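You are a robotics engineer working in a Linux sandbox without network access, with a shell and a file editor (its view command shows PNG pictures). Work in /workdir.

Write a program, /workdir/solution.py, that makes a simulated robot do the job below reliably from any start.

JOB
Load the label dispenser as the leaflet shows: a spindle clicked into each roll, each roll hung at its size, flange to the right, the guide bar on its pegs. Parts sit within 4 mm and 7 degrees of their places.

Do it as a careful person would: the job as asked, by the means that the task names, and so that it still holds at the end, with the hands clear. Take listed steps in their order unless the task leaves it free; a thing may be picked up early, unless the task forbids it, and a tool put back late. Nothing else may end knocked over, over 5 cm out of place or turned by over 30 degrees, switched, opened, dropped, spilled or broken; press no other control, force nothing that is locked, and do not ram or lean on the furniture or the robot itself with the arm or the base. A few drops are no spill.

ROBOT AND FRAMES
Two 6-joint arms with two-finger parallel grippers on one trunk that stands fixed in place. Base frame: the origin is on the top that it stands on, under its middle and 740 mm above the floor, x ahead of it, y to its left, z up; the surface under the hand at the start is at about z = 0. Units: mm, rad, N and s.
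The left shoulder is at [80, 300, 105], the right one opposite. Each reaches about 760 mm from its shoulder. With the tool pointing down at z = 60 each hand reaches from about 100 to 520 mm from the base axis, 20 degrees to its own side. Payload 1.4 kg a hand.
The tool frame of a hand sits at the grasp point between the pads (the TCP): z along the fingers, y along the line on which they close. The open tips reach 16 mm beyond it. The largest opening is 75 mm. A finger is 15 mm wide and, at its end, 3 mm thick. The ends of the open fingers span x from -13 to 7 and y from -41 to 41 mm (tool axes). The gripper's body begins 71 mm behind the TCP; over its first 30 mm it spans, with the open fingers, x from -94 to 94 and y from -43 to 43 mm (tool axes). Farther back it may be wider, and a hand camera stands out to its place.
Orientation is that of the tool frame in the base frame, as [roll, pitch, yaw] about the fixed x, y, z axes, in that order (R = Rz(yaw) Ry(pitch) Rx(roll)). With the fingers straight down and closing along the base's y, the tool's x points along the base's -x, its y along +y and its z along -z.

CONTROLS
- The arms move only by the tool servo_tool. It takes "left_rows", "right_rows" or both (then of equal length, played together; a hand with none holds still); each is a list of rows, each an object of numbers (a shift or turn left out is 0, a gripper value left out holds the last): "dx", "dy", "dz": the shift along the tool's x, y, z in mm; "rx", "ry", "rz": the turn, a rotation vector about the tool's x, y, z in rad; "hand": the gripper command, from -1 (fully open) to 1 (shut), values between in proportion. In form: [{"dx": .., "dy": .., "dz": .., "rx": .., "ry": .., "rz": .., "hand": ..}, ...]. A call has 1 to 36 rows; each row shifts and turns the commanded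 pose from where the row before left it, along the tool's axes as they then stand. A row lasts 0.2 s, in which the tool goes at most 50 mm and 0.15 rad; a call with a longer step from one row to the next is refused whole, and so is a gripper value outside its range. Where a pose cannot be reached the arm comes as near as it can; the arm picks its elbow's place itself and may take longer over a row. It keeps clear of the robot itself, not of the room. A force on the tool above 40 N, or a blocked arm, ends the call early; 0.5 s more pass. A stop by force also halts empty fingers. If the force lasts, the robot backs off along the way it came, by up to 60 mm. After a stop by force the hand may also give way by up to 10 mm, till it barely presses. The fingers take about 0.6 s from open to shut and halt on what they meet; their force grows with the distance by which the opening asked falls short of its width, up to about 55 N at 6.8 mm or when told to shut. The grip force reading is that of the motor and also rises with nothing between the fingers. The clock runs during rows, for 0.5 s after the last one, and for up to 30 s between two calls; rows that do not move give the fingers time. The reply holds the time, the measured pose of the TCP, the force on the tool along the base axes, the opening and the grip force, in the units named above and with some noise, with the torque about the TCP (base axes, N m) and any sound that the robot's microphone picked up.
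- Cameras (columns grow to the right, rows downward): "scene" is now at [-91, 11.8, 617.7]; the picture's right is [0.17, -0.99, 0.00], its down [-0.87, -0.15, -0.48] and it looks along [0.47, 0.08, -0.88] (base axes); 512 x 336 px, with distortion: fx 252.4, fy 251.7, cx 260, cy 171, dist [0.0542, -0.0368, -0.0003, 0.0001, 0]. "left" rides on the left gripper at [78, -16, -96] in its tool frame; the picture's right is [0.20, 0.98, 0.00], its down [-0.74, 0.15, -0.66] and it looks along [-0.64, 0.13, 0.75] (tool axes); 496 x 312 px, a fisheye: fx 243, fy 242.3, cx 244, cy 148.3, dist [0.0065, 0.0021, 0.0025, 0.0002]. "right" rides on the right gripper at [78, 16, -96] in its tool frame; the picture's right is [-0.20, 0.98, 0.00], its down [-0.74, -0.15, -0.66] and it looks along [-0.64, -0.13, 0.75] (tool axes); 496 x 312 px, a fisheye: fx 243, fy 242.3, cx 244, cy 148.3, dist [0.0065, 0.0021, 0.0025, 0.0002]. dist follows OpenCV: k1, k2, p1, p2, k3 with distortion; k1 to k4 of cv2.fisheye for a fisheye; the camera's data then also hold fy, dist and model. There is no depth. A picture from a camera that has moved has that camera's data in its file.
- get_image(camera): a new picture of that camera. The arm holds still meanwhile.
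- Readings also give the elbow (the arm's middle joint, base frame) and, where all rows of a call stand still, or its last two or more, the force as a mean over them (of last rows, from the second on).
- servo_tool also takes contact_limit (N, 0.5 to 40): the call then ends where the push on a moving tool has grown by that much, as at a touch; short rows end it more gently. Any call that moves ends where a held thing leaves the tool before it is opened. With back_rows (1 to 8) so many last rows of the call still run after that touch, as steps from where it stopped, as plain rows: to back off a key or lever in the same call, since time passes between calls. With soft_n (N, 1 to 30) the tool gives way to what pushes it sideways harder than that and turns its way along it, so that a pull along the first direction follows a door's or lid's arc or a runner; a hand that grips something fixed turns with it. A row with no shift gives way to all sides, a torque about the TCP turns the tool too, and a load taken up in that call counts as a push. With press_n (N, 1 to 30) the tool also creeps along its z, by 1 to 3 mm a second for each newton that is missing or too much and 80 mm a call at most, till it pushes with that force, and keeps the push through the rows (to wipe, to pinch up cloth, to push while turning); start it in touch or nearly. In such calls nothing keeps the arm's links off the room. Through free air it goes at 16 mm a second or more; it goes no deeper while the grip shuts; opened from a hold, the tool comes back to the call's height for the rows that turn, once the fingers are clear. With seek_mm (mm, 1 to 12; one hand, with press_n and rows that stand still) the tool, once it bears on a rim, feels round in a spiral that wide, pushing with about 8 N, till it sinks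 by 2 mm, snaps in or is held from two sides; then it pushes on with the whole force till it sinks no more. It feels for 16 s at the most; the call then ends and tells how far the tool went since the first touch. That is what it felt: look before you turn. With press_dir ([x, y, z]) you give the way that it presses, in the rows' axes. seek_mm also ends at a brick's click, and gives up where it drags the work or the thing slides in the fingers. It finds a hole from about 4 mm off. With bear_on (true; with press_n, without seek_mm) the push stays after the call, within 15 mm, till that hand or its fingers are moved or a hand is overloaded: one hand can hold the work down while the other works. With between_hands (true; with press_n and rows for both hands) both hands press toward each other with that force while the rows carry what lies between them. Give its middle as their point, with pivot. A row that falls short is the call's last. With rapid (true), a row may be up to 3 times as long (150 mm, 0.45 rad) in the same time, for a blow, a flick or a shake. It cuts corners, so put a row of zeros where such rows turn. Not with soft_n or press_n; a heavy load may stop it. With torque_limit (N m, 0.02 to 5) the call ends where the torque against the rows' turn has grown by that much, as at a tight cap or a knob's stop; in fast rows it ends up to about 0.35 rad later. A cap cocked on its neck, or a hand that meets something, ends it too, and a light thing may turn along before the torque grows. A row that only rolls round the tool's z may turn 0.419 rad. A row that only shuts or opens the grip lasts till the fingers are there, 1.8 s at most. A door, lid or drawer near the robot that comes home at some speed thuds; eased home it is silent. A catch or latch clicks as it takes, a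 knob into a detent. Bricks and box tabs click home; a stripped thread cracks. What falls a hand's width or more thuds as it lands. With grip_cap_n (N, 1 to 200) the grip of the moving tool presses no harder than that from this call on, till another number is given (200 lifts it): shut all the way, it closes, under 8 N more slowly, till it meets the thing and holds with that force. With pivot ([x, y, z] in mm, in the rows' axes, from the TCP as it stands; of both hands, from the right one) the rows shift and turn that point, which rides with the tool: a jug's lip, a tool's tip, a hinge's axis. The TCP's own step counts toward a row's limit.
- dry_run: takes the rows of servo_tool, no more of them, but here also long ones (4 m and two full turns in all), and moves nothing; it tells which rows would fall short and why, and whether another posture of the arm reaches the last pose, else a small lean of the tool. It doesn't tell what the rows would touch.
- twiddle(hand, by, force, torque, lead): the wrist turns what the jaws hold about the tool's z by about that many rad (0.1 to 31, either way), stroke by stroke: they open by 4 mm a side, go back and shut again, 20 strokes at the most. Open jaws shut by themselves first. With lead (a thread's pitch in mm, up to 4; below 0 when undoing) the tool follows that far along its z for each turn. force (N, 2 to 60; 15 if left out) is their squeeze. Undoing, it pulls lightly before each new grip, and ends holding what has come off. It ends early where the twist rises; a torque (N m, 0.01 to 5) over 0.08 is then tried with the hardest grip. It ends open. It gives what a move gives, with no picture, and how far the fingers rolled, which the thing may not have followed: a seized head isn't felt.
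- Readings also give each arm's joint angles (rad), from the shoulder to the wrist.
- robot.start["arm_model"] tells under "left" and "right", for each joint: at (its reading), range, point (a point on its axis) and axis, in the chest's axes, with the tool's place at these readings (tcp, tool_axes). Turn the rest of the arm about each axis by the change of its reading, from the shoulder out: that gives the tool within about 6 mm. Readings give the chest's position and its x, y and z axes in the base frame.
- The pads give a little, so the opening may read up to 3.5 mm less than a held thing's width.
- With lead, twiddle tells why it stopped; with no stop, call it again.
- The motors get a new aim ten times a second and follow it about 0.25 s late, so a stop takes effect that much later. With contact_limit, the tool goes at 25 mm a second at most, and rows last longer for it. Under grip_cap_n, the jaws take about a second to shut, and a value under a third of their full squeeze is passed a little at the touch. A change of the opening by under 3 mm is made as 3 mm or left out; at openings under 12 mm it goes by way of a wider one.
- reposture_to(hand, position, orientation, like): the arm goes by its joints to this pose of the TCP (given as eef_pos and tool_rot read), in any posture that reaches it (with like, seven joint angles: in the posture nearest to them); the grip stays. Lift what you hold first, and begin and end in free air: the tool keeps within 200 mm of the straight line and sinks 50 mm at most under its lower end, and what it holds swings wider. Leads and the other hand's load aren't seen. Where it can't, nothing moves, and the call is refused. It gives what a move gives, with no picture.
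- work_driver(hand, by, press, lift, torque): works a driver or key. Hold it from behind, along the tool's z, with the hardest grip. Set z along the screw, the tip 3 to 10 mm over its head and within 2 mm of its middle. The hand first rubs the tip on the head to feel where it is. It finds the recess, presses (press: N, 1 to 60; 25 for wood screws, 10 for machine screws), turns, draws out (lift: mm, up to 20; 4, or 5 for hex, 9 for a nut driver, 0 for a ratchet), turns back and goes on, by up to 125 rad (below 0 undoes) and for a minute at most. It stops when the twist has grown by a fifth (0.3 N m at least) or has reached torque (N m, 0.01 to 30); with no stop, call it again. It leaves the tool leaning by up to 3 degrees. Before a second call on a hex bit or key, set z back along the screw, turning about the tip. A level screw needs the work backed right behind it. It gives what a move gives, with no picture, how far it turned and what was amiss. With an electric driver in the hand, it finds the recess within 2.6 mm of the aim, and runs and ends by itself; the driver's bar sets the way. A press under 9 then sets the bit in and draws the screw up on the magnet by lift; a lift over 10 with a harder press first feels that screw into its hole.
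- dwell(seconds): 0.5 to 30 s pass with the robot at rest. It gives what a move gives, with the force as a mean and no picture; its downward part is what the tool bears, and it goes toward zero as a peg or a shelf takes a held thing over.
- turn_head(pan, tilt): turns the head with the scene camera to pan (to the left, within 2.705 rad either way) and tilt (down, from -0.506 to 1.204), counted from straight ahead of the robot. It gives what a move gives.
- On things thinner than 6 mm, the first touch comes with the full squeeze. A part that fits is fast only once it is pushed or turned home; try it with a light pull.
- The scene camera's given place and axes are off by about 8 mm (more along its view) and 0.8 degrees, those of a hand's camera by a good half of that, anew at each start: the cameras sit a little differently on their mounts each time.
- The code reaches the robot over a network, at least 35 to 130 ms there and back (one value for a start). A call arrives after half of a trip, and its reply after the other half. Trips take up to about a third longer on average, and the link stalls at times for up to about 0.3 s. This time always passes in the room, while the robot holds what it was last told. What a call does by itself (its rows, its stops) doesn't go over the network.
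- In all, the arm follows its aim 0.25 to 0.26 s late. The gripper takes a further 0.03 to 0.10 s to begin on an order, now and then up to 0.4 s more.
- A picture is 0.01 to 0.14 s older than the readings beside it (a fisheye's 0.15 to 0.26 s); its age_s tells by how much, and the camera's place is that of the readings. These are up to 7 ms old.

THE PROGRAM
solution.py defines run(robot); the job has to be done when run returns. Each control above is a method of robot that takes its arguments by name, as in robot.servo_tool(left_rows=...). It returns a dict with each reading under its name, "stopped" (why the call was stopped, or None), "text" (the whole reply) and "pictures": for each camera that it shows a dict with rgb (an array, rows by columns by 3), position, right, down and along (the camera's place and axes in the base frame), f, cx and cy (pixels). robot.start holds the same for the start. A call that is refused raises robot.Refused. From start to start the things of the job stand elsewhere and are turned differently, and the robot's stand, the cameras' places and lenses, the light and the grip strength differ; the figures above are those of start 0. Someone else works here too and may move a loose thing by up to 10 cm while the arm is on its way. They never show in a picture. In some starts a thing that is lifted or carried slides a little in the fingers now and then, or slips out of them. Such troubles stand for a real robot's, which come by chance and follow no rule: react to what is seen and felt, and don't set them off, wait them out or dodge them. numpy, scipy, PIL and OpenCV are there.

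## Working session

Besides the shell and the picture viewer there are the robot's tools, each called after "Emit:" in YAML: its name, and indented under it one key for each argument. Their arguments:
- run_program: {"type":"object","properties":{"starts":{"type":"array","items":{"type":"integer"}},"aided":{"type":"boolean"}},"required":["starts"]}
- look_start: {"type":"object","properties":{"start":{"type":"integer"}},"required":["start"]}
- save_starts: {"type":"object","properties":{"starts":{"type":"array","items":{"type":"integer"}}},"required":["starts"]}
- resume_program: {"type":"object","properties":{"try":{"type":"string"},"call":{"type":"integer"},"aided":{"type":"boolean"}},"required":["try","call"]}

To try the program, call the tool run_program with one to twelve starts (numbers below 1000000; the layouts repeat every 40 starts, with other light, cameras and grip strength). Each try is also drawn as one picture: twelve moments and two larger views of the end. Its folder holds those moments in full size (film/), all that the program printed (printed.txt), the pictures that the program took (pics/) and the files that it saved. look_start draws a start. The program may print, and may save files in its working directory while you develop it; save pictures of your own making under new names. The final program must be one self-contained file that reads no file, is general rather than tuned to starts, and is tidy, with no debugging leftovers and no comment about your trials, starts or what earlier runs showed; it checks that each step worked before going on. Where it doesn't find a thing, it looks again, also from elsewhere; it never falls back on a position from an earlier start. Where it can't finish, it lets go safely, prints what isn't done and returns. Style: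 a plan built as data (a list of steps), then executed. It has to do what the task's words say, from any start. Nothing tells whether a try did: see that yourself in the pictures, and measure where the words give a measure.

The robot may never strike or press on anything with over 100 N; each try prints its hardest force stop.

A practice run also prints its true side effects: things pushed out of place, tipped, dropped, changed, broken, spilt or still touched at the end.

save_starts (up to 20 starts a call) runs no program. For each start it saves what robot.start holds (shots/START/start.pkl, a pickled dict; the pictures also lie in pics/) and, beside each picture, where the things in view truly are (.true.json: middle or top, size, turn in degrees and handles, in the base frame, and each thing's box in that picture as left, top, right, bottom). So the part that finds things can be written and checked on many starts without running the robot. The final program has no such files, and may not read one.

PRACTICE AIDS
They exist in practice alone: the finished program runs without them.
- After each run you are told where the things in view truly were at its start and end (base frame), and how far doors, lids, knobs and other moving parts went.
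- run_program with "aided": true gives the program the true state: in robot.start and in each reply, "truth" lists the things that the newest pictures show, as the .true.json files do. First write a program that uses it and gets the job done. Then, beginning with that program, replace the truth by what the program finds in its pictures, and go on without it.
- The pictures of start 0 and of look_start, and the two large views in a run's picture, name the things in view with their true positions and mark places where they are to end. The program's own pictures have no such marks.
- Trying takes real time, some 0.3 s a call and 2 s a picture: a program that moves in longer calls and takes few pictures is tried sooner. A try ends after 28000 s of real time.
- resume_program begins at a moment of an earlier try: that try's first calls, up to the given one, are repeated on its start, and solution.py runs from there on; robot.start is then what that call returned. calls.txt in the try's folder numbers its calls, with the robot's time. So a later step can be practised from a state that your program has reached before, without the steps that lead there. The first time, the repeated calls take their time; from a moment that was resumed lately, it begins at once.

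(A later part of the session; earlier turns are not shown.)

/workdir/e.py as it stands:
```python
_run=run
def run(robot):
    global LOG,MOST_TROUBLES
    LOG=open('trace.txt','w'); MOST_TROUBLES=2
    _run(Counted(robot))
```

```bash
cd /workdir && wc -l src/*.py dev.py e.py solution.py && cat src/a_geom.py src/b_vision.py
```

```text
   194 src/a_geom.py
   200 src/b_vision.py
    88 src/c_things.py
    99 src/d_arm.py
   179 src/e_motion.py
   133 src/f_find.py
   265 src/g_cell.py
   116 src/h_calib.py
   161 src/i_grips.py
   184 src/j_skills.py
   205 src/k_steps.py
    86 dev.py
     5 e.py
  1915 solution.py
  3830 total
import copy
import itertools
from collections import namedtuple
from contextlib import suppress
from functools import lru_cache

import cv2
import numpy as np
from scipy import ndimage
from scipy.linalg import block_diag
from scipy.optimize import least_squares
from scipy.spatial import ConvexHull
from scipy.spatial.transform import Rotation


class Trouble(Exception):
    """A step did not go as meant; the text says what was seen or felt."""


# ---------------------------------------------------------------- poses (mm, rad, 4 x 4 matrices)

DEG = np.pi / 180
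EX, EY, EZ = np.eye(3)


def unit(v):
    v = np.asarray(v, float)
    return v / np.maximum(np.linalg.norm(v, axis=-1, keepdims=True), 1e-9)


def norm(v):
    return float(np.linalg.norm(v))


def pose(R=None, p=(0, 0, 0)):
    T = np.eye(4)
    if R is not None:
        T[:3, :3] = R
    T[:3, 3] = p
    return T


def shift(x=0.0, y=0.0, z=0.0):
    return pose(None, (x, y, z))


def turn(vector):
    return pose(cv2.Rodrigues(np.asarray(vector, float))[0])


def turn_of(T):
    return Rotation.from_matrix(T[:3, :3]).as_rotvec()


def inv(T):
    return pose(T[:3, :3].T, -T[:3, :3].T @ T[:3, 3])


def apply(T, points):
    return np.asarray(points, float) @ T[:3, :3].T + T[:3, 3]


def nudge(T, d):
    """T shifted by d[:3] and turned by d[3:] about its own origin, both along the outer axes."""
    return pose(turn(d[3:])[:3, :3] @ T[:3, :3], T[:3, 3] + d[:3])


def gap(A, B):
    """The nudge that takes B to A."""
    return np.r_[A[:3, 3] - B[:3, 3], turn_of(A @ inv(B))]


def apart(A, B):
    return norm(A[:3, 3] - B[:3, 3])


def frame(p, z, y=EY):
    """The pose at p with this z axis, its y axis as near to y as can be."""
    z = unit(z)
    x = np.cross(y, z)
    x = unit(x if norm(x) > 1e-6 else np.cross(np.roll(z, 1) + 0.1, z))
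    return pose(np.column_stack([x, np.cross(z, x), z]), p)


def heading(angle, tilt=np.pi / 2):
    """The direction that leans from straight up by tilt, toward this angle about z."""
    return np.array([np.cos(angle) * np.sin(tilt), np.sin(angle) * np.sin(tilt), np.cos(tilt)])


def angle_between(a, b):
    return float(np.arccos(np.clip(unit(a) @ unit(b), -1, 1)))


def around(n):
    return np.arange(n) * 2 * np.pi / n


# ---------------------------------------------------------------- solids and shapes

class Solid:
    """A convex body of one colour."""

    def __init__(self, corners, colour=None, planes=None):
        self.corners, self.colour = np.asarray(corners, float), colour
        self.planes = np.unique(ConvexHull(corners).equations.round(4), axis=0) if planes is None else planes

    def moved(self, T):
        normals = self.planes[:, :3] @ T[:3, :3].T
        return Solid(apply(T, self.corners), self.colour, np.c_[normals, self.planes[:, 3] - normals @ T[:3, 3]])

    def distance(self, points):
        return (self.planes[:, :3] @ points.T + self.planes[:, 3:]).max(0)

    def entry(self, eye, rays, grow=0.0):
        """At which multiple of each ray from the eye the solid, grown a little, begins; inf for a miss."""
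        start = self.planes[:, :3] @ eye + self.planes[:, 3] - grow
        rate = self.planes[:, :3] @ rays.T
        t = -start[:, None] / np.where(np.abs(rate) < 1e-9, 1e-9, rate)
        near, far = np.where(rate < 0, t, 0).max(0), np.where(rate >= 0, t, np.inf).min(0)
        return np.where(near < far, near, np.inf)

    def skin(self, step):
        """Points all over the surface, about a step apart; the corners are among them."""
        points = [self.corners]
        for a, b, c in self.corners[ConvexHull(self.corners).simplices]:
            n = int(2 * max(norm(a - b), norm(b - c), norm(c - a)) / step) + 1
            i, j = np.nonzero(np.add.outer(np.arange(n + 1), np.arange(n + 1)) <= n)
            points.append(a + np.outer(i, b - a) / n + np.outer(j, c - a) / n)
        points = np.vstack(points)
        faces = (np.abs(points @ self.planes[:, :3].T + self.planes[:, 3]) < 0.05).sum(1)
        points = points[np.argsort(-faces, kind="stable")]
        first = np.unique(np.floor(points / step), axis=0, return_index=True)[1]
        return np.vstack([self.corners, points[first]])


def box(xs, ys, zs, colour=None):
    return Solid(list(itertools.product(xs, ys, zs)), colour)


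def line(a, b, step=3.0):
    """Points along an edge, each followed by the edge's direction."""
    a, b = np.array(a, float), np.array(b, float)
    n = max(1, int(round(norm(b - a) / step)))
    return np.c_[a + (b - a) * ((np.arange(n) + 0.5) / n)[:, None], np.tile(unit(b - a), (n, 1))]


def chain(corners, step=3.0):
    return np.vstack([line(a, b, step) for a, b in zip(corners, corners[1:])])


def rectangle(xs, ys, z, step=4.0):
    return chain([(xs[i], ys[j], z) for i, j in ((0, 0), (1, 0), (1, 1), (0, 1), (0, 0))], step)


def circle(x, y, z, radius, n=None):
    a = around(n or int(12 + 1.5 * radius))
    c, s, o = np.cos(a), np.sin(a), np.zeros(len(a))
    return np.c_[np.c_[c, s, o] * radius + (x, y, z), -s, c, o]


class Drum(Solid):
    """A round solid along z, with the radius r0 at z0 and r1 at z1."""

    def __init__(self, r0, z0, r1, z1, colour=None, x=0.0, y=0.0):
        self.wall = x, y, r0, z0, r1, z1
        self.rims = np.vstack([circle(x, y, z0, r0), circle(x, y, z1, r1)])
        n = 24 if r0 > 15 else 16
        super().__init__(np.vstack([circle(x, y, z0, r0, n), circle(x, y, z1, r1, n)])[:, :3], colour)

    def flanks(self, eye):
        """The two lines along which the wall turns away from the eye."""
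        x, y, r0, z0, r1, z1 = self.wall
        e = eye - (x, y, z0)
        cosine = (r0 + (r1 - r0) * e[2] / (z1 - z0)) / max(np.hypot(e[0], e[1]), 1e-6)
        ways = [heading(np.arctan2(e[1], e[0]) + side * np.arccos(cosine)) for side in (-1, 1) if abs(cosine) < 0.97]
        return [line(r0 * way + (x, y, z0), r1 * way + (x, y, z1), 2.0) for way in ways]


class Shape:
    """A kind of thing: its solids, the edges that show on it, and thin marks that only have a colour."""

    def __init__(self, solids, edges=(), marks=()):
        self.solids, self.marks = list(solids), list(marks)
        self.drums = [s for s in self.solids if isinstance(s, Drum)]
        self.edges = np.vstack(list(edges) + [d.rims for d in self.drums])
        self.corners = np.vstack([s.corners for s in self.solids])
        self.radius = np.linalg.norm(self.edges[:, :3], axis=1).mean()

    def outline(self, eye):
        """The edge points that are seen from the eye, with their directions."""
        points = np.vstack([self.edges] + [f for d in self.drums for f in d.flanks(eye)])
        return points[np.min([s.entry(eye, points[:, :3] - eye, -0.2) for s in self.solids], axis=0) > 1]


# ---------------------------------------------------------------- pictures

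WOOD = np.array([0.39, 0.60, 0.0])      # the desk's log red/green, log green/blue and log light

# How much a pixel speaks for a colour (1 or more: fully; -1 or less: against), from its two tints and its light.
COLOURS = {
    "desk": lambda a, b, light: np.minimum((a - 0.23) / 0.05, (b - 0.27) / 0.06),
    "orange": lambda a, b, light: np.minimum((a - 0.52) / 0.07, (b - 0.36) / 0.1),
    "red": lambda a, b, light: np.minimum((a - 0.58) / 0.12, (0.42 - b) / 0.12),
    "blue": lambda a, b, light: (-0.22 - a - b) / 0.15,
    "grey": lambda a, b, light: (0.3 - np.abs(a + b - 0.05)) / 0.12,
    "white": lambda a, b, light: np.minimum((0.3 - np.abs(a + b - 0.1)) / 0.12, (light + 0.35) / 0.4),
    "black": lambda a, b, light: np.minimum((0.4 - np.abs(a + b - 0.12)) / 0.15, (-0.15 - light) / 0.3),
    "pine": lambda a, b, light: np.maximum(np.minimum(np.minimum(0.27 - a, b - 0.19), 0.13 - a + 0.4 * b) / 0.04,
                                           np.minimum(np.maximum(a - b + 0.02, 0.27 - b) / 0.08, 0)),
    "card": lambda a, b, light: (a - 0.13) / 0.08,
    "hole": lambda a, b, light: (0.1 - light) / 0.3,
}


def sample(image, uv, outside=0):
    shape = uv.shape[:-1]
    uv = uv.reshape(-1, 2).astype(np.float32)
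    uv = np.vstack([uv, np.zeros((512 - len(uv) % 512, 2), np.float32)]).reshape(-1, 512, 2)
    got = cv2.remap(image, uv, None, cv2.INTER_LINEAR, borderValue=outside)
    return got.reshape((-1,) + image.shape[2:])[:int(np.prod(shape))].reshape(shape + image.shape[2:])


def camera_pose(picture):
    axes = np.column_stack([picture["right"], picture["down"], picture["along"]])
    return pose(Rotation.from_matrix(axes).as_matrix(), picture["position"])


def tones_of(picture):
    """Each pixel's two tints and its light."""
    log = np.log(cv2.GaussianBlur(np.asarray(picture["rgb"], np.float32), (0, 0), 0.6) + 8)
    return np.dstack([log[..., 0] - log[..., 1], log[..., 1] - log[..., 2], log[..., 1]])


def wood_tones(picture):
    """A sample of the tones of the desk's wood in a picture: they tell the camera's colour cast."""
    tones = tones_of(picture)[::6, ::6]
    return tones[(np.abs(tones[..., :2] - WOOD[:2]) < (0.15, 0.25)).all(-1)]


class View:
    """One picture with its lens. T is the camera's pose; depth holds how far each pixel sees unhindered."""

    def __init__(self, picture, T, wood):
        self.T = T
        self.f = np.array([picture["f"], picture.get("fy", picture["f"])])
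        self.c = np.array([picture["cx"], picture["cy"]])
        self.k = np.array(picture["dist"], float)
        self.fisheye = picture["model"] == "fisheye"
        self.rgb = cv2.GaussianBlur(np.asarray(picture["rgb"], np.float32), (0, 0), 0.6)
        self.size = np.array(self.rgb.shape[1::-1])
        self.rays = self.rays_of(np.moveaxis(np.indices(self.size), 0, -1).transpose(1, 0, 2))
        self.depth = np.pad(1e4 * (self.rays[2:-2, 2:-2, 2] > np.cos(59 * DEG)), 2).astype(np.float32)
        self.tones = np.moveaxis(tones_of(picture) - wood + WOOD, -1, 0)
        self.maps = {}

    def like(self, colour):
        if colour not in self.maps:
            self.maps[colour] = np.clip(COLOURS[colour](*self.tones), -1, 1).astype(np.float32)
        return self.maps[colour]

    def bend(self, t):
        k, t2 = self.k, t * t
        return 1 + t2 * (k[0] + t2 * (k[1] + (t2 * (k[2] + t2 * k[3]) if self.fisheye else 0)))

    def rays_of(self, uv):
        """The directions of these pixels, in the camera's frame."""
        d = (np.asarray(uv, float) - self.c) / self.f
        t = r = np.maximum(np.linalg.norm(d, axis=-1), 1e-9)
        for _ in range(4):
            t = r / self.bend(t)
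        t = t if self.fisheye else np.arctan(t)
        return np.concatenate([d * (np.sin(t) / r)[..., None], np.cos(t)[..., None]], -1)

    def pixels(self, points):
        X = apply(inv(self.T), points)
        r = np.maximum(np.hypot(X[..., 0], X[..., 1]), 1e-9)
        t = np.arctan2(r, X[..., 2])
        t = t if self.fisheye else np.tan(np.minimum(t, 1.0))
        return X[..., :2] * (t * self.bend(t) / r)[..., None] * self.f + self.c

    def shows(self, points):
        return sample(self.depth, self.pixels(points)) > np.linalg.norm(points - self.T[:3, 3], axis=-1)

    def window(self, points, border):
        uv = self.pixels(points)
        return (np.clip(uv.min(0) - border, 0, self.size).astype(int),
                np.clip(uv.max(0) + border + 1, 0, self.size).astype(int))

    def behind(self, solids, grow):
        """This view, with nothing seen behind these solids, grown by so many mm."""
        view = copy.copy(self)
        view.depth = depth = self.depth.copy()
        for solid in solids:
            c = solid.corners
            (u0, v0), (u1, v1) = self.window((c[:, None] + c[::3]).reshape(-1, 3) / 2, 6 + 2 * grow)
            rays = self.rays[v0:v1:2, u0:u1:2]
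            if rays.size:
                found = solid.moved(inv(self.T)).entry(np.zeros(3), rays.reshape(-1, 3), grow)
                found = np.where(found > 0, found, np.inf).reshape(rays.shape[:2]).repeat(2, 0).repeat(2, 1)
                depth[v0:v1, u0:u1] = np.minimum(depth[v0:v1, u0:u1], found[:v1 - v0, :u1 - u0])
        return view


def match(view, shape, T, reach, level=True):
    """Slides the shape's coloured picture at T by up to reach (mm) to where it suits best.

    Gives the area that speaks for it there, less that of its colour close around it; the share of its unhidden area
    that this is; and the pose: at the same height if level, else at the same distance from the camera."""
    eye, distance = view.T[:3, 3], apart(T, view.T)
    scale = view.f[0] / distance
    rim = int(2 + 5 * scale)
    lo, hi = view.window(apply(T, shape.corners), rim + 1)
    stride = int(np.sqrt(np.prod(hi - lo) / 2500)) + 1
    rays = view.rays[lo[1]:hi[1]:stride, lo[0]:hi[0]:stride]
    if not rays.size:
        return 0.0, 0.0, T
    local, bodies = inv(T) @ view.T, shape.solids + shape.marks
    hits = np.array([b.entry(local[:3, 3], rays.reshape(-1, 3) @ local[:3, :3].T) for b in bodies])
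    inside = np.isfinite(hits.min(0)).reshape(rays.shape[:2])
    colours = np.array([b.colour for b in bodies])[hits.argmin(0)].reshape(inside.shape)
    n = int(reach * scale) + 1
    wide = np.arange(lo[1] - n, hi[1] + n), np.arange(lo[0] - n, hi[0] + n)
    wide = np.ix_(np.clip(wide[0], 0, view.size[1] - 1), np.clip(wide[1], 0, view.size[0] - 1))
    free = (view.depth[wide] > distance - 12).astype(np.float32)

    def covered(image, mask):
        stamp = np.zeros((hi - lo)[::-1], np.float32)
        stamp[::stride, ::stride] = mask * (stride / scale) ** 2
        return cv2.matchTemplate(image, stamp, cv2.TM_CCORR)

    outside = ndimage.distance_transform_edt(~inside) * stride
    score = sum(covered(view.like(colour)[wide] * free, inside & (colours == colour)) for colour in set(colours[inside]))
    score = score - covered(np.maximum(view.like(bodies[0].colour)[wide], 0) * (view.depth[wide] > 5e3),
                            (outside > 1.5) & (outside <= rim))
    whole, steps = inside.sum() * (stride / scale) ** 2 + 1e-6, np.arange(-n, n + 1)
    v, u = np.unravel_index(np.argmax(score - 0.03 * whole * np.hypot(steps, steps[:, None]) / n), score.shape)
    ray = view.T[:3, :3] @ view.rays_of(view.pixels(T[:3, 3]) + (u - n, v - n))
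    length = (T[2, 3] - eye[2]) / ray[2] if level and ray[2] < -0.2 else distance
    share = score[v, u] / max(covered(free, inside)[v, u], 0.4 * whole)
    return float(score[v, u]), float(share), pose(T[:3, :3], eye + ray * length)


def edge_peaks(view, uv, normal, reach):
    """Offsets along the normals, and strengths from 0 to 1, of the colour steps near these pixels."""
    steps = np.arange(-reach - 1.5, reach + 1.6, 0.5)
    spots = uv[:, None] + steps[:, None] * normal[:, None]
    along = normal[:, None, ::-1] * (1, -1)
    colours = sum(sample(view.rgb, spots + k * along) for k in (-1, 0, 1)) / 3
    change, hue = colours[:, 4:] - colours[:, :-4], unit(colours[:, 2:-2] + 8)
    g = np.sqrt(9 * (change ** 2).sum(2) - 8 * (change * hue).sum(2) ** 2)   # a shadow leaves the hue as it is
    left, mid, right = g[:, :-2], g[:, 1:-1], g[:, 2:]
    peak = (mid > left) & (mid >= right)
    offsets = steps[3:-3] + 0.25 * (left - right) / np.minimum(left + right - 2 * mid, -1e-6) * peak
    contrast = mid / (colours.mean(axis=(1, 2))[:, None] + 25)
    return offsets, np.clip((contrast - 0.07) / 0.3, 0, 1) * peak * np.sqrt(mid / (g.max(1, keepdims=True) + 1e-6))


EDGE_DOUBT = 0.25       # by how many mm a thing may look larger or smaller than it is
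Fit = namedtuple("Fit", "T support seen information")


def fit(view, shape, T, spread, blurs=(3, 2, 1.4, 1, 0.8, 0.7)):
    """Lays the shape's edges on the picture's, from T on. spread (6 x 6) says how far the pose may be from T."""
    prior, start, swell = block_diag(np.linalg.inv(spread), (shape.radius / EDGE_DOUBT) ** 2), T, 0.0
    for blur in blurs:
        edges = shape.outline(apply(inv(T), view.T[:3, 3]))
        shown = view.shows(apply(T, edges[:, :3]))
        if shown.sum() < 12:
            return Fit(start, 0.0, 0.0, np.zeros((6, 6)))
        points, ways = edges[shown, :3] * (1 + swell), edges[shown, 3:]
        uv = view.pixels(apply(T, points))
        normal = unit((view.pixels(apply(T, points + 0.5 * ways)) - uv)[:, ::-1] * (1, -1))
        offsets, strength = edge_peaks(view, uv, normal, np.ceil(2.5 * blur))
        J = np.stack([((view.pixels(apply(nudge(T, d[:6]), points * (1 + d[6]))) - uv) * normal).sum(1) / d.max()
                      for d in np.diag([0.1] * 3 + [0.001] * 4)], 1)
        step = np.zeros(7)
        for _ in range(6):
            weights = strength * np.exp(-0.5 * ((offsets - (J @ step)[:, None]) / blur) ** 2)
            total = weights.sum(1)
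            trust = total / (total + 0.15)
            weighted = J.T * trust / (2 * blur) ** 2
            aim = (weights * offsets).sum(1) / (total + 1e-9)
            step = np.linalg.solve(weighted @ J + prior, weighted @ aim - prior @ np.r_[gap(T, start), swell])
        T, swell = nudge(T, step[:6]), swell + step[6]
    H = weighted @ J
    return Fit(T, float(trust.mean()), float(shown.mean()), H[:6, :6] - np.outer(H[6, :6], H[6, :6]) / (H + prior)[6, 6])


def spread(mm, degrees, axes=np.eye(4)):
    """A pose's uncertainty: so many mm along, and degrees about, the axes of a frame."""
    turned = np.kron(np.eye(2), axes[:3, :3])
    return turned @ np.diag(np.r_[np.ones(3) * mm, np.ones(3) * degrees * DEG] ** 2) @ turned.T
```

```bash
cd /workdir && cat src/c_things.py src/d_arm.py src/e_motion.py
```

```text
# ---------------------------------------------------------------- the things of the job

ROLL_RADIUS, ROLL_HALF = 28.0, 10.0
SEATED = 2.0            # how far a clicked spindle's middle lies from its roll's, toward the flange
SLOT_PITCH, SLOT_HEIGHT, PEG = 72.0, 51.5, np.array([108.0, -40.0, 12.5])
HOLE_PITCH, BLOCK_HEIGHT = 80.0, 18.0


def spindle_solids(z=0.0, p=(5.8, 11.0, 8.2, 11.8, -7.6, 9.0, -10.0, 5.8)):
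    rs, f1, f0, rb, b1, rc, b0, rl = p
    return [Drum(r0, z0 + z, r1, z1 + z, "orange") for r0, z0, r1, z1 in (
        (rs, f1, rs, 25.5), (20, f0, 20, f1), (rl, -25.5, rl, b0), (rb, b1, rb, f0), (rc, b0, rb, b1))]


def roll_shape(colour, loaded=False, p=(28, 14, 12)):
    ro, rc, rb = p
    rings = [circle(0, 0, z, r) for z in (-ROLL_HALF, ROLL_HALF) for r in (rc, rb)]
    core = Drum(rc, -ROLL_HALF - 0.1, rc, ROLL_HALF + 0.1, "card")
    return Shape([Drum(ro, -ROLL_HALF, ro, ROLL_HALF, colour)] + spindle_solids(SEATED)[:3 * loaded], rings, [core])


def block_shape(half, hole):
    xs, ys, places = (-115, 115), (-half, half), (-HOLE_PITCH, 0, HOLE_PITCH)
    return Shape([box(xs, ys, (0, BLOCK_HEIGHT), "pine")],
                 [rectangle(xs, ys, z, 6) for z in (0, BLOCK_HEIGHT)] + [circle(x, 0, BLOCK_HEIGHT, hole) for x in places],
                 [Drum(hole, 1, hole, BLOCK_HEIGHT + 0.1, "hole", x) for x in places])


def bar_shape(p=(118, 7, 6, 3, 108)):
    l, w, h, r, x0 = p
    xs, ys = (-l, l), (-w, w)
    return Shape([box(xs, ys, (-h, h), "red")],
                 [rectangle(xs, ys, z) for z in (-h, h)] + [circle(x, 0, z, r) for x in (-x0, x0) for z in (-h, h)]
                 + [line((x, y, -h), (x, y, h)) for x in xs for y in ys])


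def dispenser_shape(p=(10.5, 13.5, 5, 28, 16, 6.4, 45.6, 57.5, 9.2, 20, -70, -50.6, 7.5, 12.5, 2.5, 34, 63, -40, 108)):
    """Origin under the middle slot; x runs from M to XL, y from the labels to the back."""
    plate, gi, th, wb, wt, sw, sz, cz, cw, lw, ly0, ly1, cr, ch, pr, ph, top, py, px = p
    half = [(wb, plate), (wt, top), (cw, top), (sw, cz), (sw, sz)]
    profile = half + [(-y, z) for y, z in half[::-1]]
    solids, marks = [box((-125, 125), (-70, 45), (0, plate), "grey")], []
    edges = [rectangle((-125, 125), (-70, 45), z, 6) for z in (0, plate)]
    for slot, colour in zip((-SLOT_PITCH, 0, SLOT_PITCH), ("white", "black", "blue")):
        edges.append(rectangle((slot - lw, slot + lw), (ly0, ly1), plate))
        marks.append(box((slot - lw, slot + lw), (ly0, ly1), (1, plate + 0.1), colour))
        for side in (-1, 1):
            xs = slot + side * gi, slot + side * (gi + th)
            edges += [chain([(x, y, z) for y, z in profile], 4) for x in xs]
            edges += [line((xs[0], y, z), (xs[1], y, z), 5) for y, z in profile[1:-1]]
            solids += [Solid([(x, s * y, z) for x in xs for y, z in half + [(sw, plate)]], "grey") for s in (-1, 1)]
            solids.append(box(xs, (-8, 8), (plate, sz), "grey"))
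    for x in (-px, px):
        solids += [Drum(cr, plate, cr, ch, "grey", x, py), Drum(pr, ch, pr, ph, "grey", x, py)]
    return Shape(solids, edges, marks)


SPINDLE = Shape(spindle_solids())
ROLLS = {colour: roll_shape(colour) for colour in ("white", "black", "blue")}
LOADED = {colour: roll_shape(colour, True) for colour in ROLLS}
LOADING_BLOCK, SPINDLE_BLOCK = block_shape(33, 10), block_shape(22, 7)
BAR, DISPENSER = bar_shape(), dispenser_shape()
CONE, DISH = Shape([Drum(17.5, -21, 14, 21, "white")]), Shape([Drum(29, -5.5, 29, 5.5, "grey")])


class Thing:
    """T is its pose, None while that is unknown; near tells whether a hand's camera has confirmed it."""

    def __init__(self, name, shape, T=None):
        self.name, self.shape, self.T, self.near = name, shape, T, False
        self.failures, self.viewed = 0, []      # troubles with it; postures from which it was inspected

    def solids(self):
        return [] if self.T is None else [solid.moved(self.T) for solid in self.shape.solids]


def aligned(shape, T, like):
    """Of the poses in which the shape looks as at T, the one nearest to like."""
    if shape in (BAR, LOADING_BLOCK, SPINDLE_BLOCK):
        return T if T[:3, 0] @ like[:3, 0] > 0 else T @ turn(np.pi * EZ)
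    flipped = shape in ROLLS.values() and T[:3, 2] @ like[:3, 2] < -0.2
    return frame(T[:3, 3], -T[:3, 2] if flipped else T[:3, 2], like[:3, 1]) if shape.drums == shape.solids else T


def differs(A, B, mm, degrees):
    return apart(A, B) > mm or norm(turn_of(inv(A) @ B)) > degrees * DEG


# ---------------------------------------------------------------- an arm: joints and body

LIMITS = np.array([[-2.58, 3.01], [-1.535, 2.059], [0.5, 3.054], [-1.535, 1.535], [0.035, 3.106], [-2.059, 2.059]])
UPPER_ARM, FOREARM, WRIST, TOOL = 264.0, (245.0, 60.0), 74.0, (166.3, 44.0)
BASES = {"left": np.array([60.0, 300.0, 105.0]), "right": np.array([60.0, -300.0, 105.0])}
MIRROR = {"left": -1, "right": 1}
TOOL_ON_ROLL = shift(TOOL[0], 0, -TOOL[1]) @ turn(np.pi / 2 * EY)
OPEN = 75.0


def links(side, q):
    """The frames of base, upper arm, forearm, wrist and tool."""
    s = MIRROR[side]
    base = pose(None, BASES[side]) @ turn(s * q[0] * EZ)
    upper = base @ shift(20) @ turn(q[1] * EY)
    fore = upper @ shift(0, 0, UPPER_ARM) @ turn((q[2] - np.pi / 2) * EY)
    wrist = fore @ shift(FOREARM[0], 0, FOREARM[1]) @ turn(q[3] * EY) @ shift(WRIST)
    tool = wrist @ turn(s * (np.pi / 2 - q[4]) * EZ) @ turn(s * q[5] * EX) @ TOOL_ON_ROLL
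    return np.array([base, upper, fore, wrist, tool])


def joints(side, T):
    """The joint angles for a tool pose, or for many at once; nan where it is too far."""
    s, R = MIRROR[side], T[..., :3, :3]
    w = T[..., :3, 3] - TOOL[1] * R[..., 0] - TOOL[0] * R[..., 2] - BASES[side]
    yaw = np.arctan2(w[..., 1], w[..., 0])
    c, n = np.cos(yaw)[..., None], np.sin(yaw)[..., None]
    ahead, across = c * R[..., 0, :] + n * R[..., 1, :], c * R[..., 1, :] - n * R[..., 0, :]
    pitch = np.arctan2(-R[..., 2, 2], ahead[..., 2])
    u, v = np.hypot(w[..., 0], w[..., 1]) - 20 - WRIST * np.cos(pitch), w[..., 2] + WRIST * np.sin(pitch)
    a, b, d = UPPER_ARM, np.hypot(*FOREARM), np.hypot(u, v)
    with np.errstate(invalid="ignore"):
        shoulder = np.arctan2(u, v) - np.arccos((a * a + d * d - b * b) / (2 * a * d))
        elbow = np.pi - np.arccos((a * a + b * b - d * d) / (2 * a * b)) + np.arctan2(FOREARM[1], FOREARM[0])
    wrist = (pitch - shoulder - elbow + 1.5 * np.pi) % (2 * np.pi) - np.pi
    return np.stack([s * yaw, shoulder, elbow, wrist, np.pi / 2 - s * np.arcsin(np.clip(across[..., 2], -1, 1)),
                     s * np.arctan2(across[..., 0], across[..., 1])], -1)


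class Limb:
    """A solid that moves with one of an arm's frames, with points on its skin and the room that it needs."""

    def __init__(self, link, solid, step, room):
        self.link, self.solid, self.room, self.points = link, solid, room, solid.skin(step)
        self.centre = (solid.corners.min(0) + solid.corners.max(0)) / 2
        self.radius = np.linalg.norm(solid.corners - self.centre, axis=1).max()


def finger(side):
    """One finger's three pieces, with its pad at y = 0. A section: z, the far edge's x, pad's set-back, back."""
    sections = (16, -5, 0, 3), (-8, -22, 0, 8), (-35, -47, 1, 20), (-50, -80, 2, 28), (-71, -80, 2, 31)
    return [Limb(4, Solid([(x, side * y, z) for z, far, *ys in part for x in (far, 7) for y in ys]), step, room)
            for part, step, room in ((sections[:2], 2.5, 0), (sections[1:3], 4, 1), (sections[2:], 7, 3))]


FINGERS = {side: finger(side) for side in (-1, 1)}
HANDS = {side: [Limb(4, box((-94, 8), (-43, 43), (-102, -60)), 9, 4),
                Limb(4, box((8, 66), (-20, 20), (-112, -92)), 9, 4),
                Limb(4, box((62, 96), (16 * s - 16, 16 * s + 16), (-114, -80)), 7, 4),
                Limb(4, Drum(30, -195, 30, -102, x=-44), 14, 5)] for side, s in MIRROR.items()}
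ARM = [Limb(0, Drum(52, -105, 52, 35), 30, 8), Limb(1, box((-36, 36), (-46, 46), (25, 300)), 25, 8),
       Limb(2, box((-35, 60), (-46, 46), (-35, 92)), 25, 8), Limb(2, box((40, 275), (-36, 36), (28, 92)), 22, 8),
       Limb(3, box((-74, 32), (-34, 34), (-30, 78)), 16, 6)]


def hand_limbs(side, T, width, load=()):
    """The limbs of a hand at the tool pose T, each with its frame; load holds limbs with frames in the tool's."""
    return ([(limb, T) for limb in HANDS[side]] + [(limb, T @ at) for limb, at in load]
            + [(limb, T @ shift(0, s * width / 2)) for s in (-1, 1) for limb in FINGERS[s]])


def solids_of(limbs):
    return [limb.solid.moved(T) for limb, T in limbs]


class Room:
    """Solids that limbs have to keep clear of."""

    def __init__(self, solids):
        self.solids = list(solids)
        self.planes = np.vstack([s.planes for s in self.solids])
        self.starts = np.cumsum([0] + [len(s.planes) for s in self.solids[:-1]])

    def clearance(self, limbs, most=20.0, least=0.0):
        """The narrowest gap, up to most; the search ends once it is under least."""
        centres = np.array([T[:3, :3] @ limb.centre + T[:3, 3] for limb, T in limbs])
        bounds = np.maximum.reduceat(centres @ self.planes[:, :3].T + self.planes[:, 3], self.starts, axis=1)
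        bounds -= np.array([limb.radius + limb.room for limb, _ in limbs])[:, None]
        near, placed = np.argwhere(bounds < most), {}
        for i, j in near[np.argsort(bounds[tuple(near.T)])]:
            if bounds[i, j] >= most or most < least:
                break
            limb, T = limbs[i]
            if i not in placed:
                placed[i] = apply(T, limb.points)
            most = min(most, self.solids[j].distance(placed[i]).min() - limb.room)
        return most


# ---------------------------------------------------------------- moving an arm

HOME = np.array([0, -0.55, 1.75, 0.1, np.pi / 2, 0])
FRICTION = np.array([0.27, 0.55, 0.6, 0.5, 0.42, 0.42]) * DEG     # how far a joint trails its aim
EFFORT = np.array([1, 1, 1, 0.6, 0.5, 0.4])                    # how much each joint's way counts
ROW_KEYS = ("dx", "dy", "dz", "rx", "ry", "rz")


class Grip:
    """A way to hold a thing: its pose in the tool's frame, its width there, and how much this way is disliked."""

    def __init__(self, T, width, cost=0.0):
        self.T, self.width, self.cost = T, width, cost
        self.opening, self.release = min(OPEN, width + 16), width + 7


class Arm:
    """One arm: what it reads, what it was told, how it errs and what it holds."""

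    def __init__(self, robot, side):
        self.robot, self.side = robot, side
        self.read(robot.start)
        self.first, self.aim, self.friction, self.sag = self.q, self.q, FRICTION, np.zeros(6)
        self.offsets, self.footing = np.zeros(6), np.eye(4)     # how the joints and the base differ from the readings
        self.mount = inv(self.T) @ camera_pose(robot.start["pictures"][side])
        self.load = self.grip = None            # the thing held, and how

    def read(self, reply):
        R = Rotation.from_euler("xyz", reply[self.side + "_tool_rot"]).as_matrix()
        self.q = joints(self.side, pose(R, reply[self.side + "_eef_pos"]))
        self.width, self.force = reply[self.side + "_width"], np.array(reply[self.side + "_force"])

    def frames(self, q):
        return self.footing @ links(self.side, q + self.offsets)

    @property
    def T(self):
        return self.frames(self.q)[4]

    def solve(self, T):
        return joints(self.side, inv(self.footing) @ T) - self.offsets

    def leeway(self, q):
        """How far the joint nearest to its limit is from it."""
        room = np.minimum(q - LIMITS[:, 0] + np.minimum(self.offsets, 0), LIMITS[:, 1] - q - np.maximum(self.offsets, 0))
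        return np.nan_to_num(room.min(-1), nan=-1.0)

    def burden(self):
        return carried(self.load.shape, self.grip.T) if self.load else ()

    def solids(self, q=None, width=None):
        frames = self.frames(self.q if q is None else q)
        return solids_of(hand_limbs(self.side, frames[4], self.width if width is None else width)
                         + [(limb, frames[limb.link]) for limb in ARM])

    def clearance(self, q, room, width, load=(), most=20.0, least=0.0):
        """The narrowest gap between this arm at q and the room or its own base and upper arm."""
        frames = self.frames(q)
        hand = hand_limbs(self.side, frames[4], width, load)
        most = room.clearance(hand + [(limb, frames[limb.link]) for limb in ARM[1:]], most, least)
        if most >= least and norm((frames[4][:3, 3] - BASES[self.side])[:2]) < 260:
            most = Room(solids_of([(limb, frames[limb.link]) for limb in ARM[:2]])).clearance(hand, most, least)
        return most

    def rows(self, aim, pace):
        """Rows from the present aim straight through joint space, pace mm each, eased at both ends."""
        A, B = links(self.side, self.aim)[4], links(self.side, aim)[4]
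        length = max(apart(A, B), 330 * norm(turn_of(inv(A) @ B)), 480 * np.abs(aim - self.aim).max())
        for n in itertools.count(int(length / pace) + 1):
            speeds = np.minimum(np.minimum(np.arange(1, n + 1), np.arange(n, 0, -1)), 2)
            poses = [A] + [links(self.side, self.aim + (aim - self.aim) * f)[4] for f in speeds.cumsum() / speeds.sum()]
            steps = np.array([gap(inv(P) @ Q, np.eye(4)) for P, Q in zip(poses, poses[1:])])
            if (np.linalg.norm(steps.reshape(-1, 2, 3), axis=2) < (pace, 0.145)).all():
                self.aim = aim
                return [dict(zip(ROW_KEYS, step)) for step in steps.tolist()]

    def send(self, rows, **options):
        """Plays the rows; gives why they were stopped, if they were."""
        for first in range(0, len(rows), 36):
            reply = self.robot.servo_tool(**{self.side + "_rows": rows[first:first + 36]}, **options)
            self.read(reply)
            self.heard = reply["text"]
            if reply["stopped"]:
                self.aim = self.q
                return reply["stopped"]

    def move(self, postures, pace=45.0):
        """Through these postures, each aimed at so far beyond as the joints will trail; learns how far they did."""
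        rows, at, lag = [], self.q, self.aim - self.q - self.sag
        for q in postures:
            step, way = np.abs(q - at), np.sign(q - at)
            most = self.friction + (0.8 * DEG if step.max() < 0.1 else 0)
            lag = np.where(step > 0.05 * DEG, way * np.clip(way * lag, 0.8 * self.friction, most), lag)
            rows += self.rows(q + lag + self.sag, pace)
            at = q
        stopped = self.send(rows + [{}])
        if stopped:
            raise Trouble(f"the {self.side} arm was stopped: {stopped}")
        surprise = np.clip(self.aim - self.q - self.sag - way * self.friction, -0.4 * DEG, 0.4 * DEG) * (step > 2 * DEG)
        self.sag, self.friction = self.sag + 0.15 * surprise, self.friction + 0.06 * way * surprise

    def straight(self, T):
        """Postures along the straight line from here to the tool pose T."""
        step = gap(T, self.T)
        n = int(max(norm(step[:3]) / 35, norm(step[3:]) / 0.2)) + 1
        postures = [self.solve(nudge(self.T, step * (k + 1) / n)) for k in range(n)]
        if self.leeway(np.array(postures)).min() < -0.02:
            raise Trouble(f"the {self.side} arm does not reach")
        return postures

    def glide(self, T, within=None, pace=14.0):
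        """Straight to T; corrects until the readings are within so many mm across, and thrice that in height."""
        for _ in range(9):
            self.move(self.straight(T), pace)
            miss = gap(T, self.T)
            trace(*(['      glide', miss * [1, 1, 1, 57, 57, 57]] if _ > 3 else ['cone']))
            if within is None or norm(miss * (1, 1, 1 / 3, 40, 40, 40)) < within:
                break
        return norm(miss[:3])

    def open_to(self, width):
        if abs(self.width - width) > 2:
            self.send([{"hand": float(np.clip(1 - 2 * width / OPEN, -1, 1))}, {}])

    def press(self, force):
        """Pushes straight down for a moment."""
        self.send([{}] * 10, press_n=force, press_dir=(-self.T[2, :3]).tolist())
        self.aim = self.q

    def holds(self, grip):
        return grip.width - 5 < self.width < grip.width + 3


@lru_cache(maxsize=None)
def limbs_of(shape):
    return [Limb(4, solid, 4, 0) for solid in shape.solids]


def carried(shape, grip):
    return [(limb, grip) for limb in limbs_of(shape)]


def route(arm, goal, room, margin):
    """Postures from here to the goal that keep the margin, or near both ends as much as these do."""
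    width, load, ends = max(arm.width, 0), arm.burden(), (arm.q, goal)
    gaps = [arm.clearance(q, room, width, load, margin, -99) - 1.5 for q in ends]

    def free(a, b):
        n = int(np.abs(a - b).max() / 0.03) + 2
        for f in sorted(range(1, n + 1), key=lambda k: -(k & -k)):
            q = a + (b - a) * f / n
            need = min(margin, *(g + 70 * np.abs(q - end).max() for g, end in zip(gaps, ends)))
            if arm.clearance(q, room, width, load, need + 0.1, need) < need:
                return False
        return True

    if free(*ends):
        return [goal]
    chance = np.random.default_rng(0)
    vias = [arm.solve(shift(0, 0, up) @ arm.frames(q)[4] @ shift(0, 0, -back))
            for q in (*ends, (arm.q + goal) / 2) for up in (0, 40, 90, 160) for back in (0, 50)]
    vias += [chance.dirichlet((1, 1, 1)) @ np.array([*ends, HOME]) + chance.normal(0, 0.25, 6) for _ in range(70)]
    vias = [q for q in vias + [HOME] if arm.leeway(q) > 0.03]

    def length(postures):
        return np.linalg.norm(np.diff([arm.q, *postures, goal], axis=0) * EFFORT, axis=1).sum()

    first, last = [], []
    for q in sorted(vias, key=lambda via: length([via])):
        begins, finishes = free(arm.q, q), free(q, goal)
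        if begins and finishes:
            return [q, goal]
        first, last = first + [q] * begins, last + [q] * finishes
    for a, b in sorted(itertools.product(first, last), key=length)[:200]:
        if free(a, b):
            return [a, b, goal]
    raise Trouble(f"the {arm.side} arm has no free way")
```

Emit:
run_program:
  starts: [0,3]

```text
start 0: the program ran to its end; ended at 414 s after 205 calls; force stops 0; side effects: none; picture: runs/015_start0/film.png
truly, at the start (base frame, mm): dispenser base middle [290.0, 24.0, 32.0], turned -86.0 degrees; label roll middle [257.0, 266.0, 28.0], turned -78.0 degrees; label roll middle [432.0, 170.0, 10.0], turned 10.0 degrees; label roll middle [179.0, 250.0, 28.0], turned 22.0 degrees; guide bar middle [156.0, 67.0, 6.0], turned 112.0 degrees; roll spindle middle [299.0, -214.0, 15.0], turned 105.0 degrees; roll spindle middle [429.0, -271.0, 15.0], turned -68.0 degrees; roll spindle middle [427.0, -34.0, 15.0], turned -33.0 degrees; cone holder middle [400.0, -322.0, 21.0], turned -90.0 degrees; cone holder middle [315.0, -322.0, 21.0], turned -90.0 degrees; cone dish middle [399.0, -405.0, 6.0], turned -90.0 degrees; loading block middle [257.0, 266.0, 9.0], turned -78.0 degrees; cone dish middle [307.0, -405.0, 6.0], turned -90.0 degrees; cone holder middle [230.0, -322.0, 21.0], turned -90.0 degrees; spindle block middle [310.0, -150.0, 9.0], turned -90.0 degrees; cone dish middle [215.0, -405.0, 6.0], turned -90.0 degrees
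truly, at the end (base frame, mm): dispenser base middle [290.0, 24.0, 32.0], turned -86.0 degrees; label roll middle [261.0, 270.0, 28.0], turned -78.0 degrees; label roll middle [432.0, 170.0, 10.0], turned 10.0 degrees; label roll middle [181.0, 251.0, 28.0], turned 22.0 degrees; guide bar middle [156.0, 67.0, 6.0], turned 112.0 degrees; roll spindle middle [299.0, -214.0, 15.0], turned 105.0 degrees; roll spindle middle [429.0, -271.0, 15.0], turned -68.0 degrees; roll spindle middle [261.0, 270.0, 30.0], turned 153.0 degrees
stand a spindle in roll M: the spindle is not held out as planned
stand a spindle in roll M: the spindle is not held out as planned
hang roll M at its size: something holds the left hand back
Not done: hang roll M at its size; lay roll L on the loading block; stand a spindle in roll L; click the spindle into roll L; hang roll L at its size; stand a spindle in roll XL; click the spindle into roll XL; hang roll XL at its size; put the guide bar on its pegs; check the work, with the hands clear

start 3: the program ran to its end; ended at 369 s after 200 calls; force stops 0; side effects: reel spindle1 is still touched; picture: runs/015_start3/film.png
truly, at the start (base frame, mm): dispenser base middle [332.0, -29.0, 32.0], turned -94.0 degrees; label roll middle [204.0, 304.0, 10.0], turned 104.0 degrees; label roll middle [286.0, 243.0, 25.0], turned 80.0 degrees; label roll middle [128.0, 196.0, 28.0], turned -114.0 degrees; guide bar middle [172.0, -63.0, 6.0], turned 106.0 degrees; roll spindle middle [183.0, -247.0, 28.0], turned 90.0 degrees; roll spindle middle [263.0, -247.0, 28.0], turned 90.0 degrees; roll spindle middle [343.0, -247.0, 28.0], turned 90.0 degrees; cone holder middle [350.0, -372.0, 21.0], turned -90.0 degrees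; spindle block middle [263.0, -247.0, 9.0], turned -90.0 degrees; cone holder middle [265.0, -372.0, 21.0], turned -90.0 degrees; cone dish middle [349.0, -455.0, 6.0], turned -90.0 degrees; loading block middle [235.0, 199.0, 9.0], turned -85.0 degrees; cone dish middle [257.0, -455.0, 6.0], turned -90.0 degrees; cone holder middle [180.0, -372.0, 21.0], turned -90.0 degrees; thread stand leaflet middle [534.0, -550.0, 133.0], turned -90.0 degrees
truly, at the end (base frame, mm): dispenser base middle [332.0, -29.0, 32.0], turned -94.0 degrees; label roll middle [301.0, 66.0, 183.0], turned 88.0 degrees; label roll middle [286.0, 243.0, 25.0], turned 81.0 degrees; label roll middle [128.0, 196.0, 28.0], turned -114.0 degrees; guide bar middle [172.0, -63.0, 6.0], turned 106.0 degrees; roll spindle middle [183.0, -247.0, 28.0], turned 90.0 degrees; roll spindle middle [302.0, 65.0, 184.0], turned -162.0 degrees; roll spindle middle [343.0, -247.0, 28.0], turned 90.0 degrees; loading block middle [235.0, 199.0, 9.0], turned -85.0 degrees; label dispenser leaflet middle [525.0, 8.0, 133.0], turned -91.0 degrees; spindle block middle [263.0, -247.0, 9.0], turned -90.0 degrees
hang roll M at its size: something holds the left hand back
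hang roll M at its size: the right arm has no free way
hang roll M at its size: the right arm has no free way
Not done: hang roll M at its size; lay roll L on the loading block; stand a spindle in roll L; click the spindle into roll L; hang roll L at its size; lay roll XL on the loading block; stand a spindle in roll XL; click the spindle into roll XL; hang roll XL at its size; put the guide bar on its pegs; check the work, with the hands clear
```

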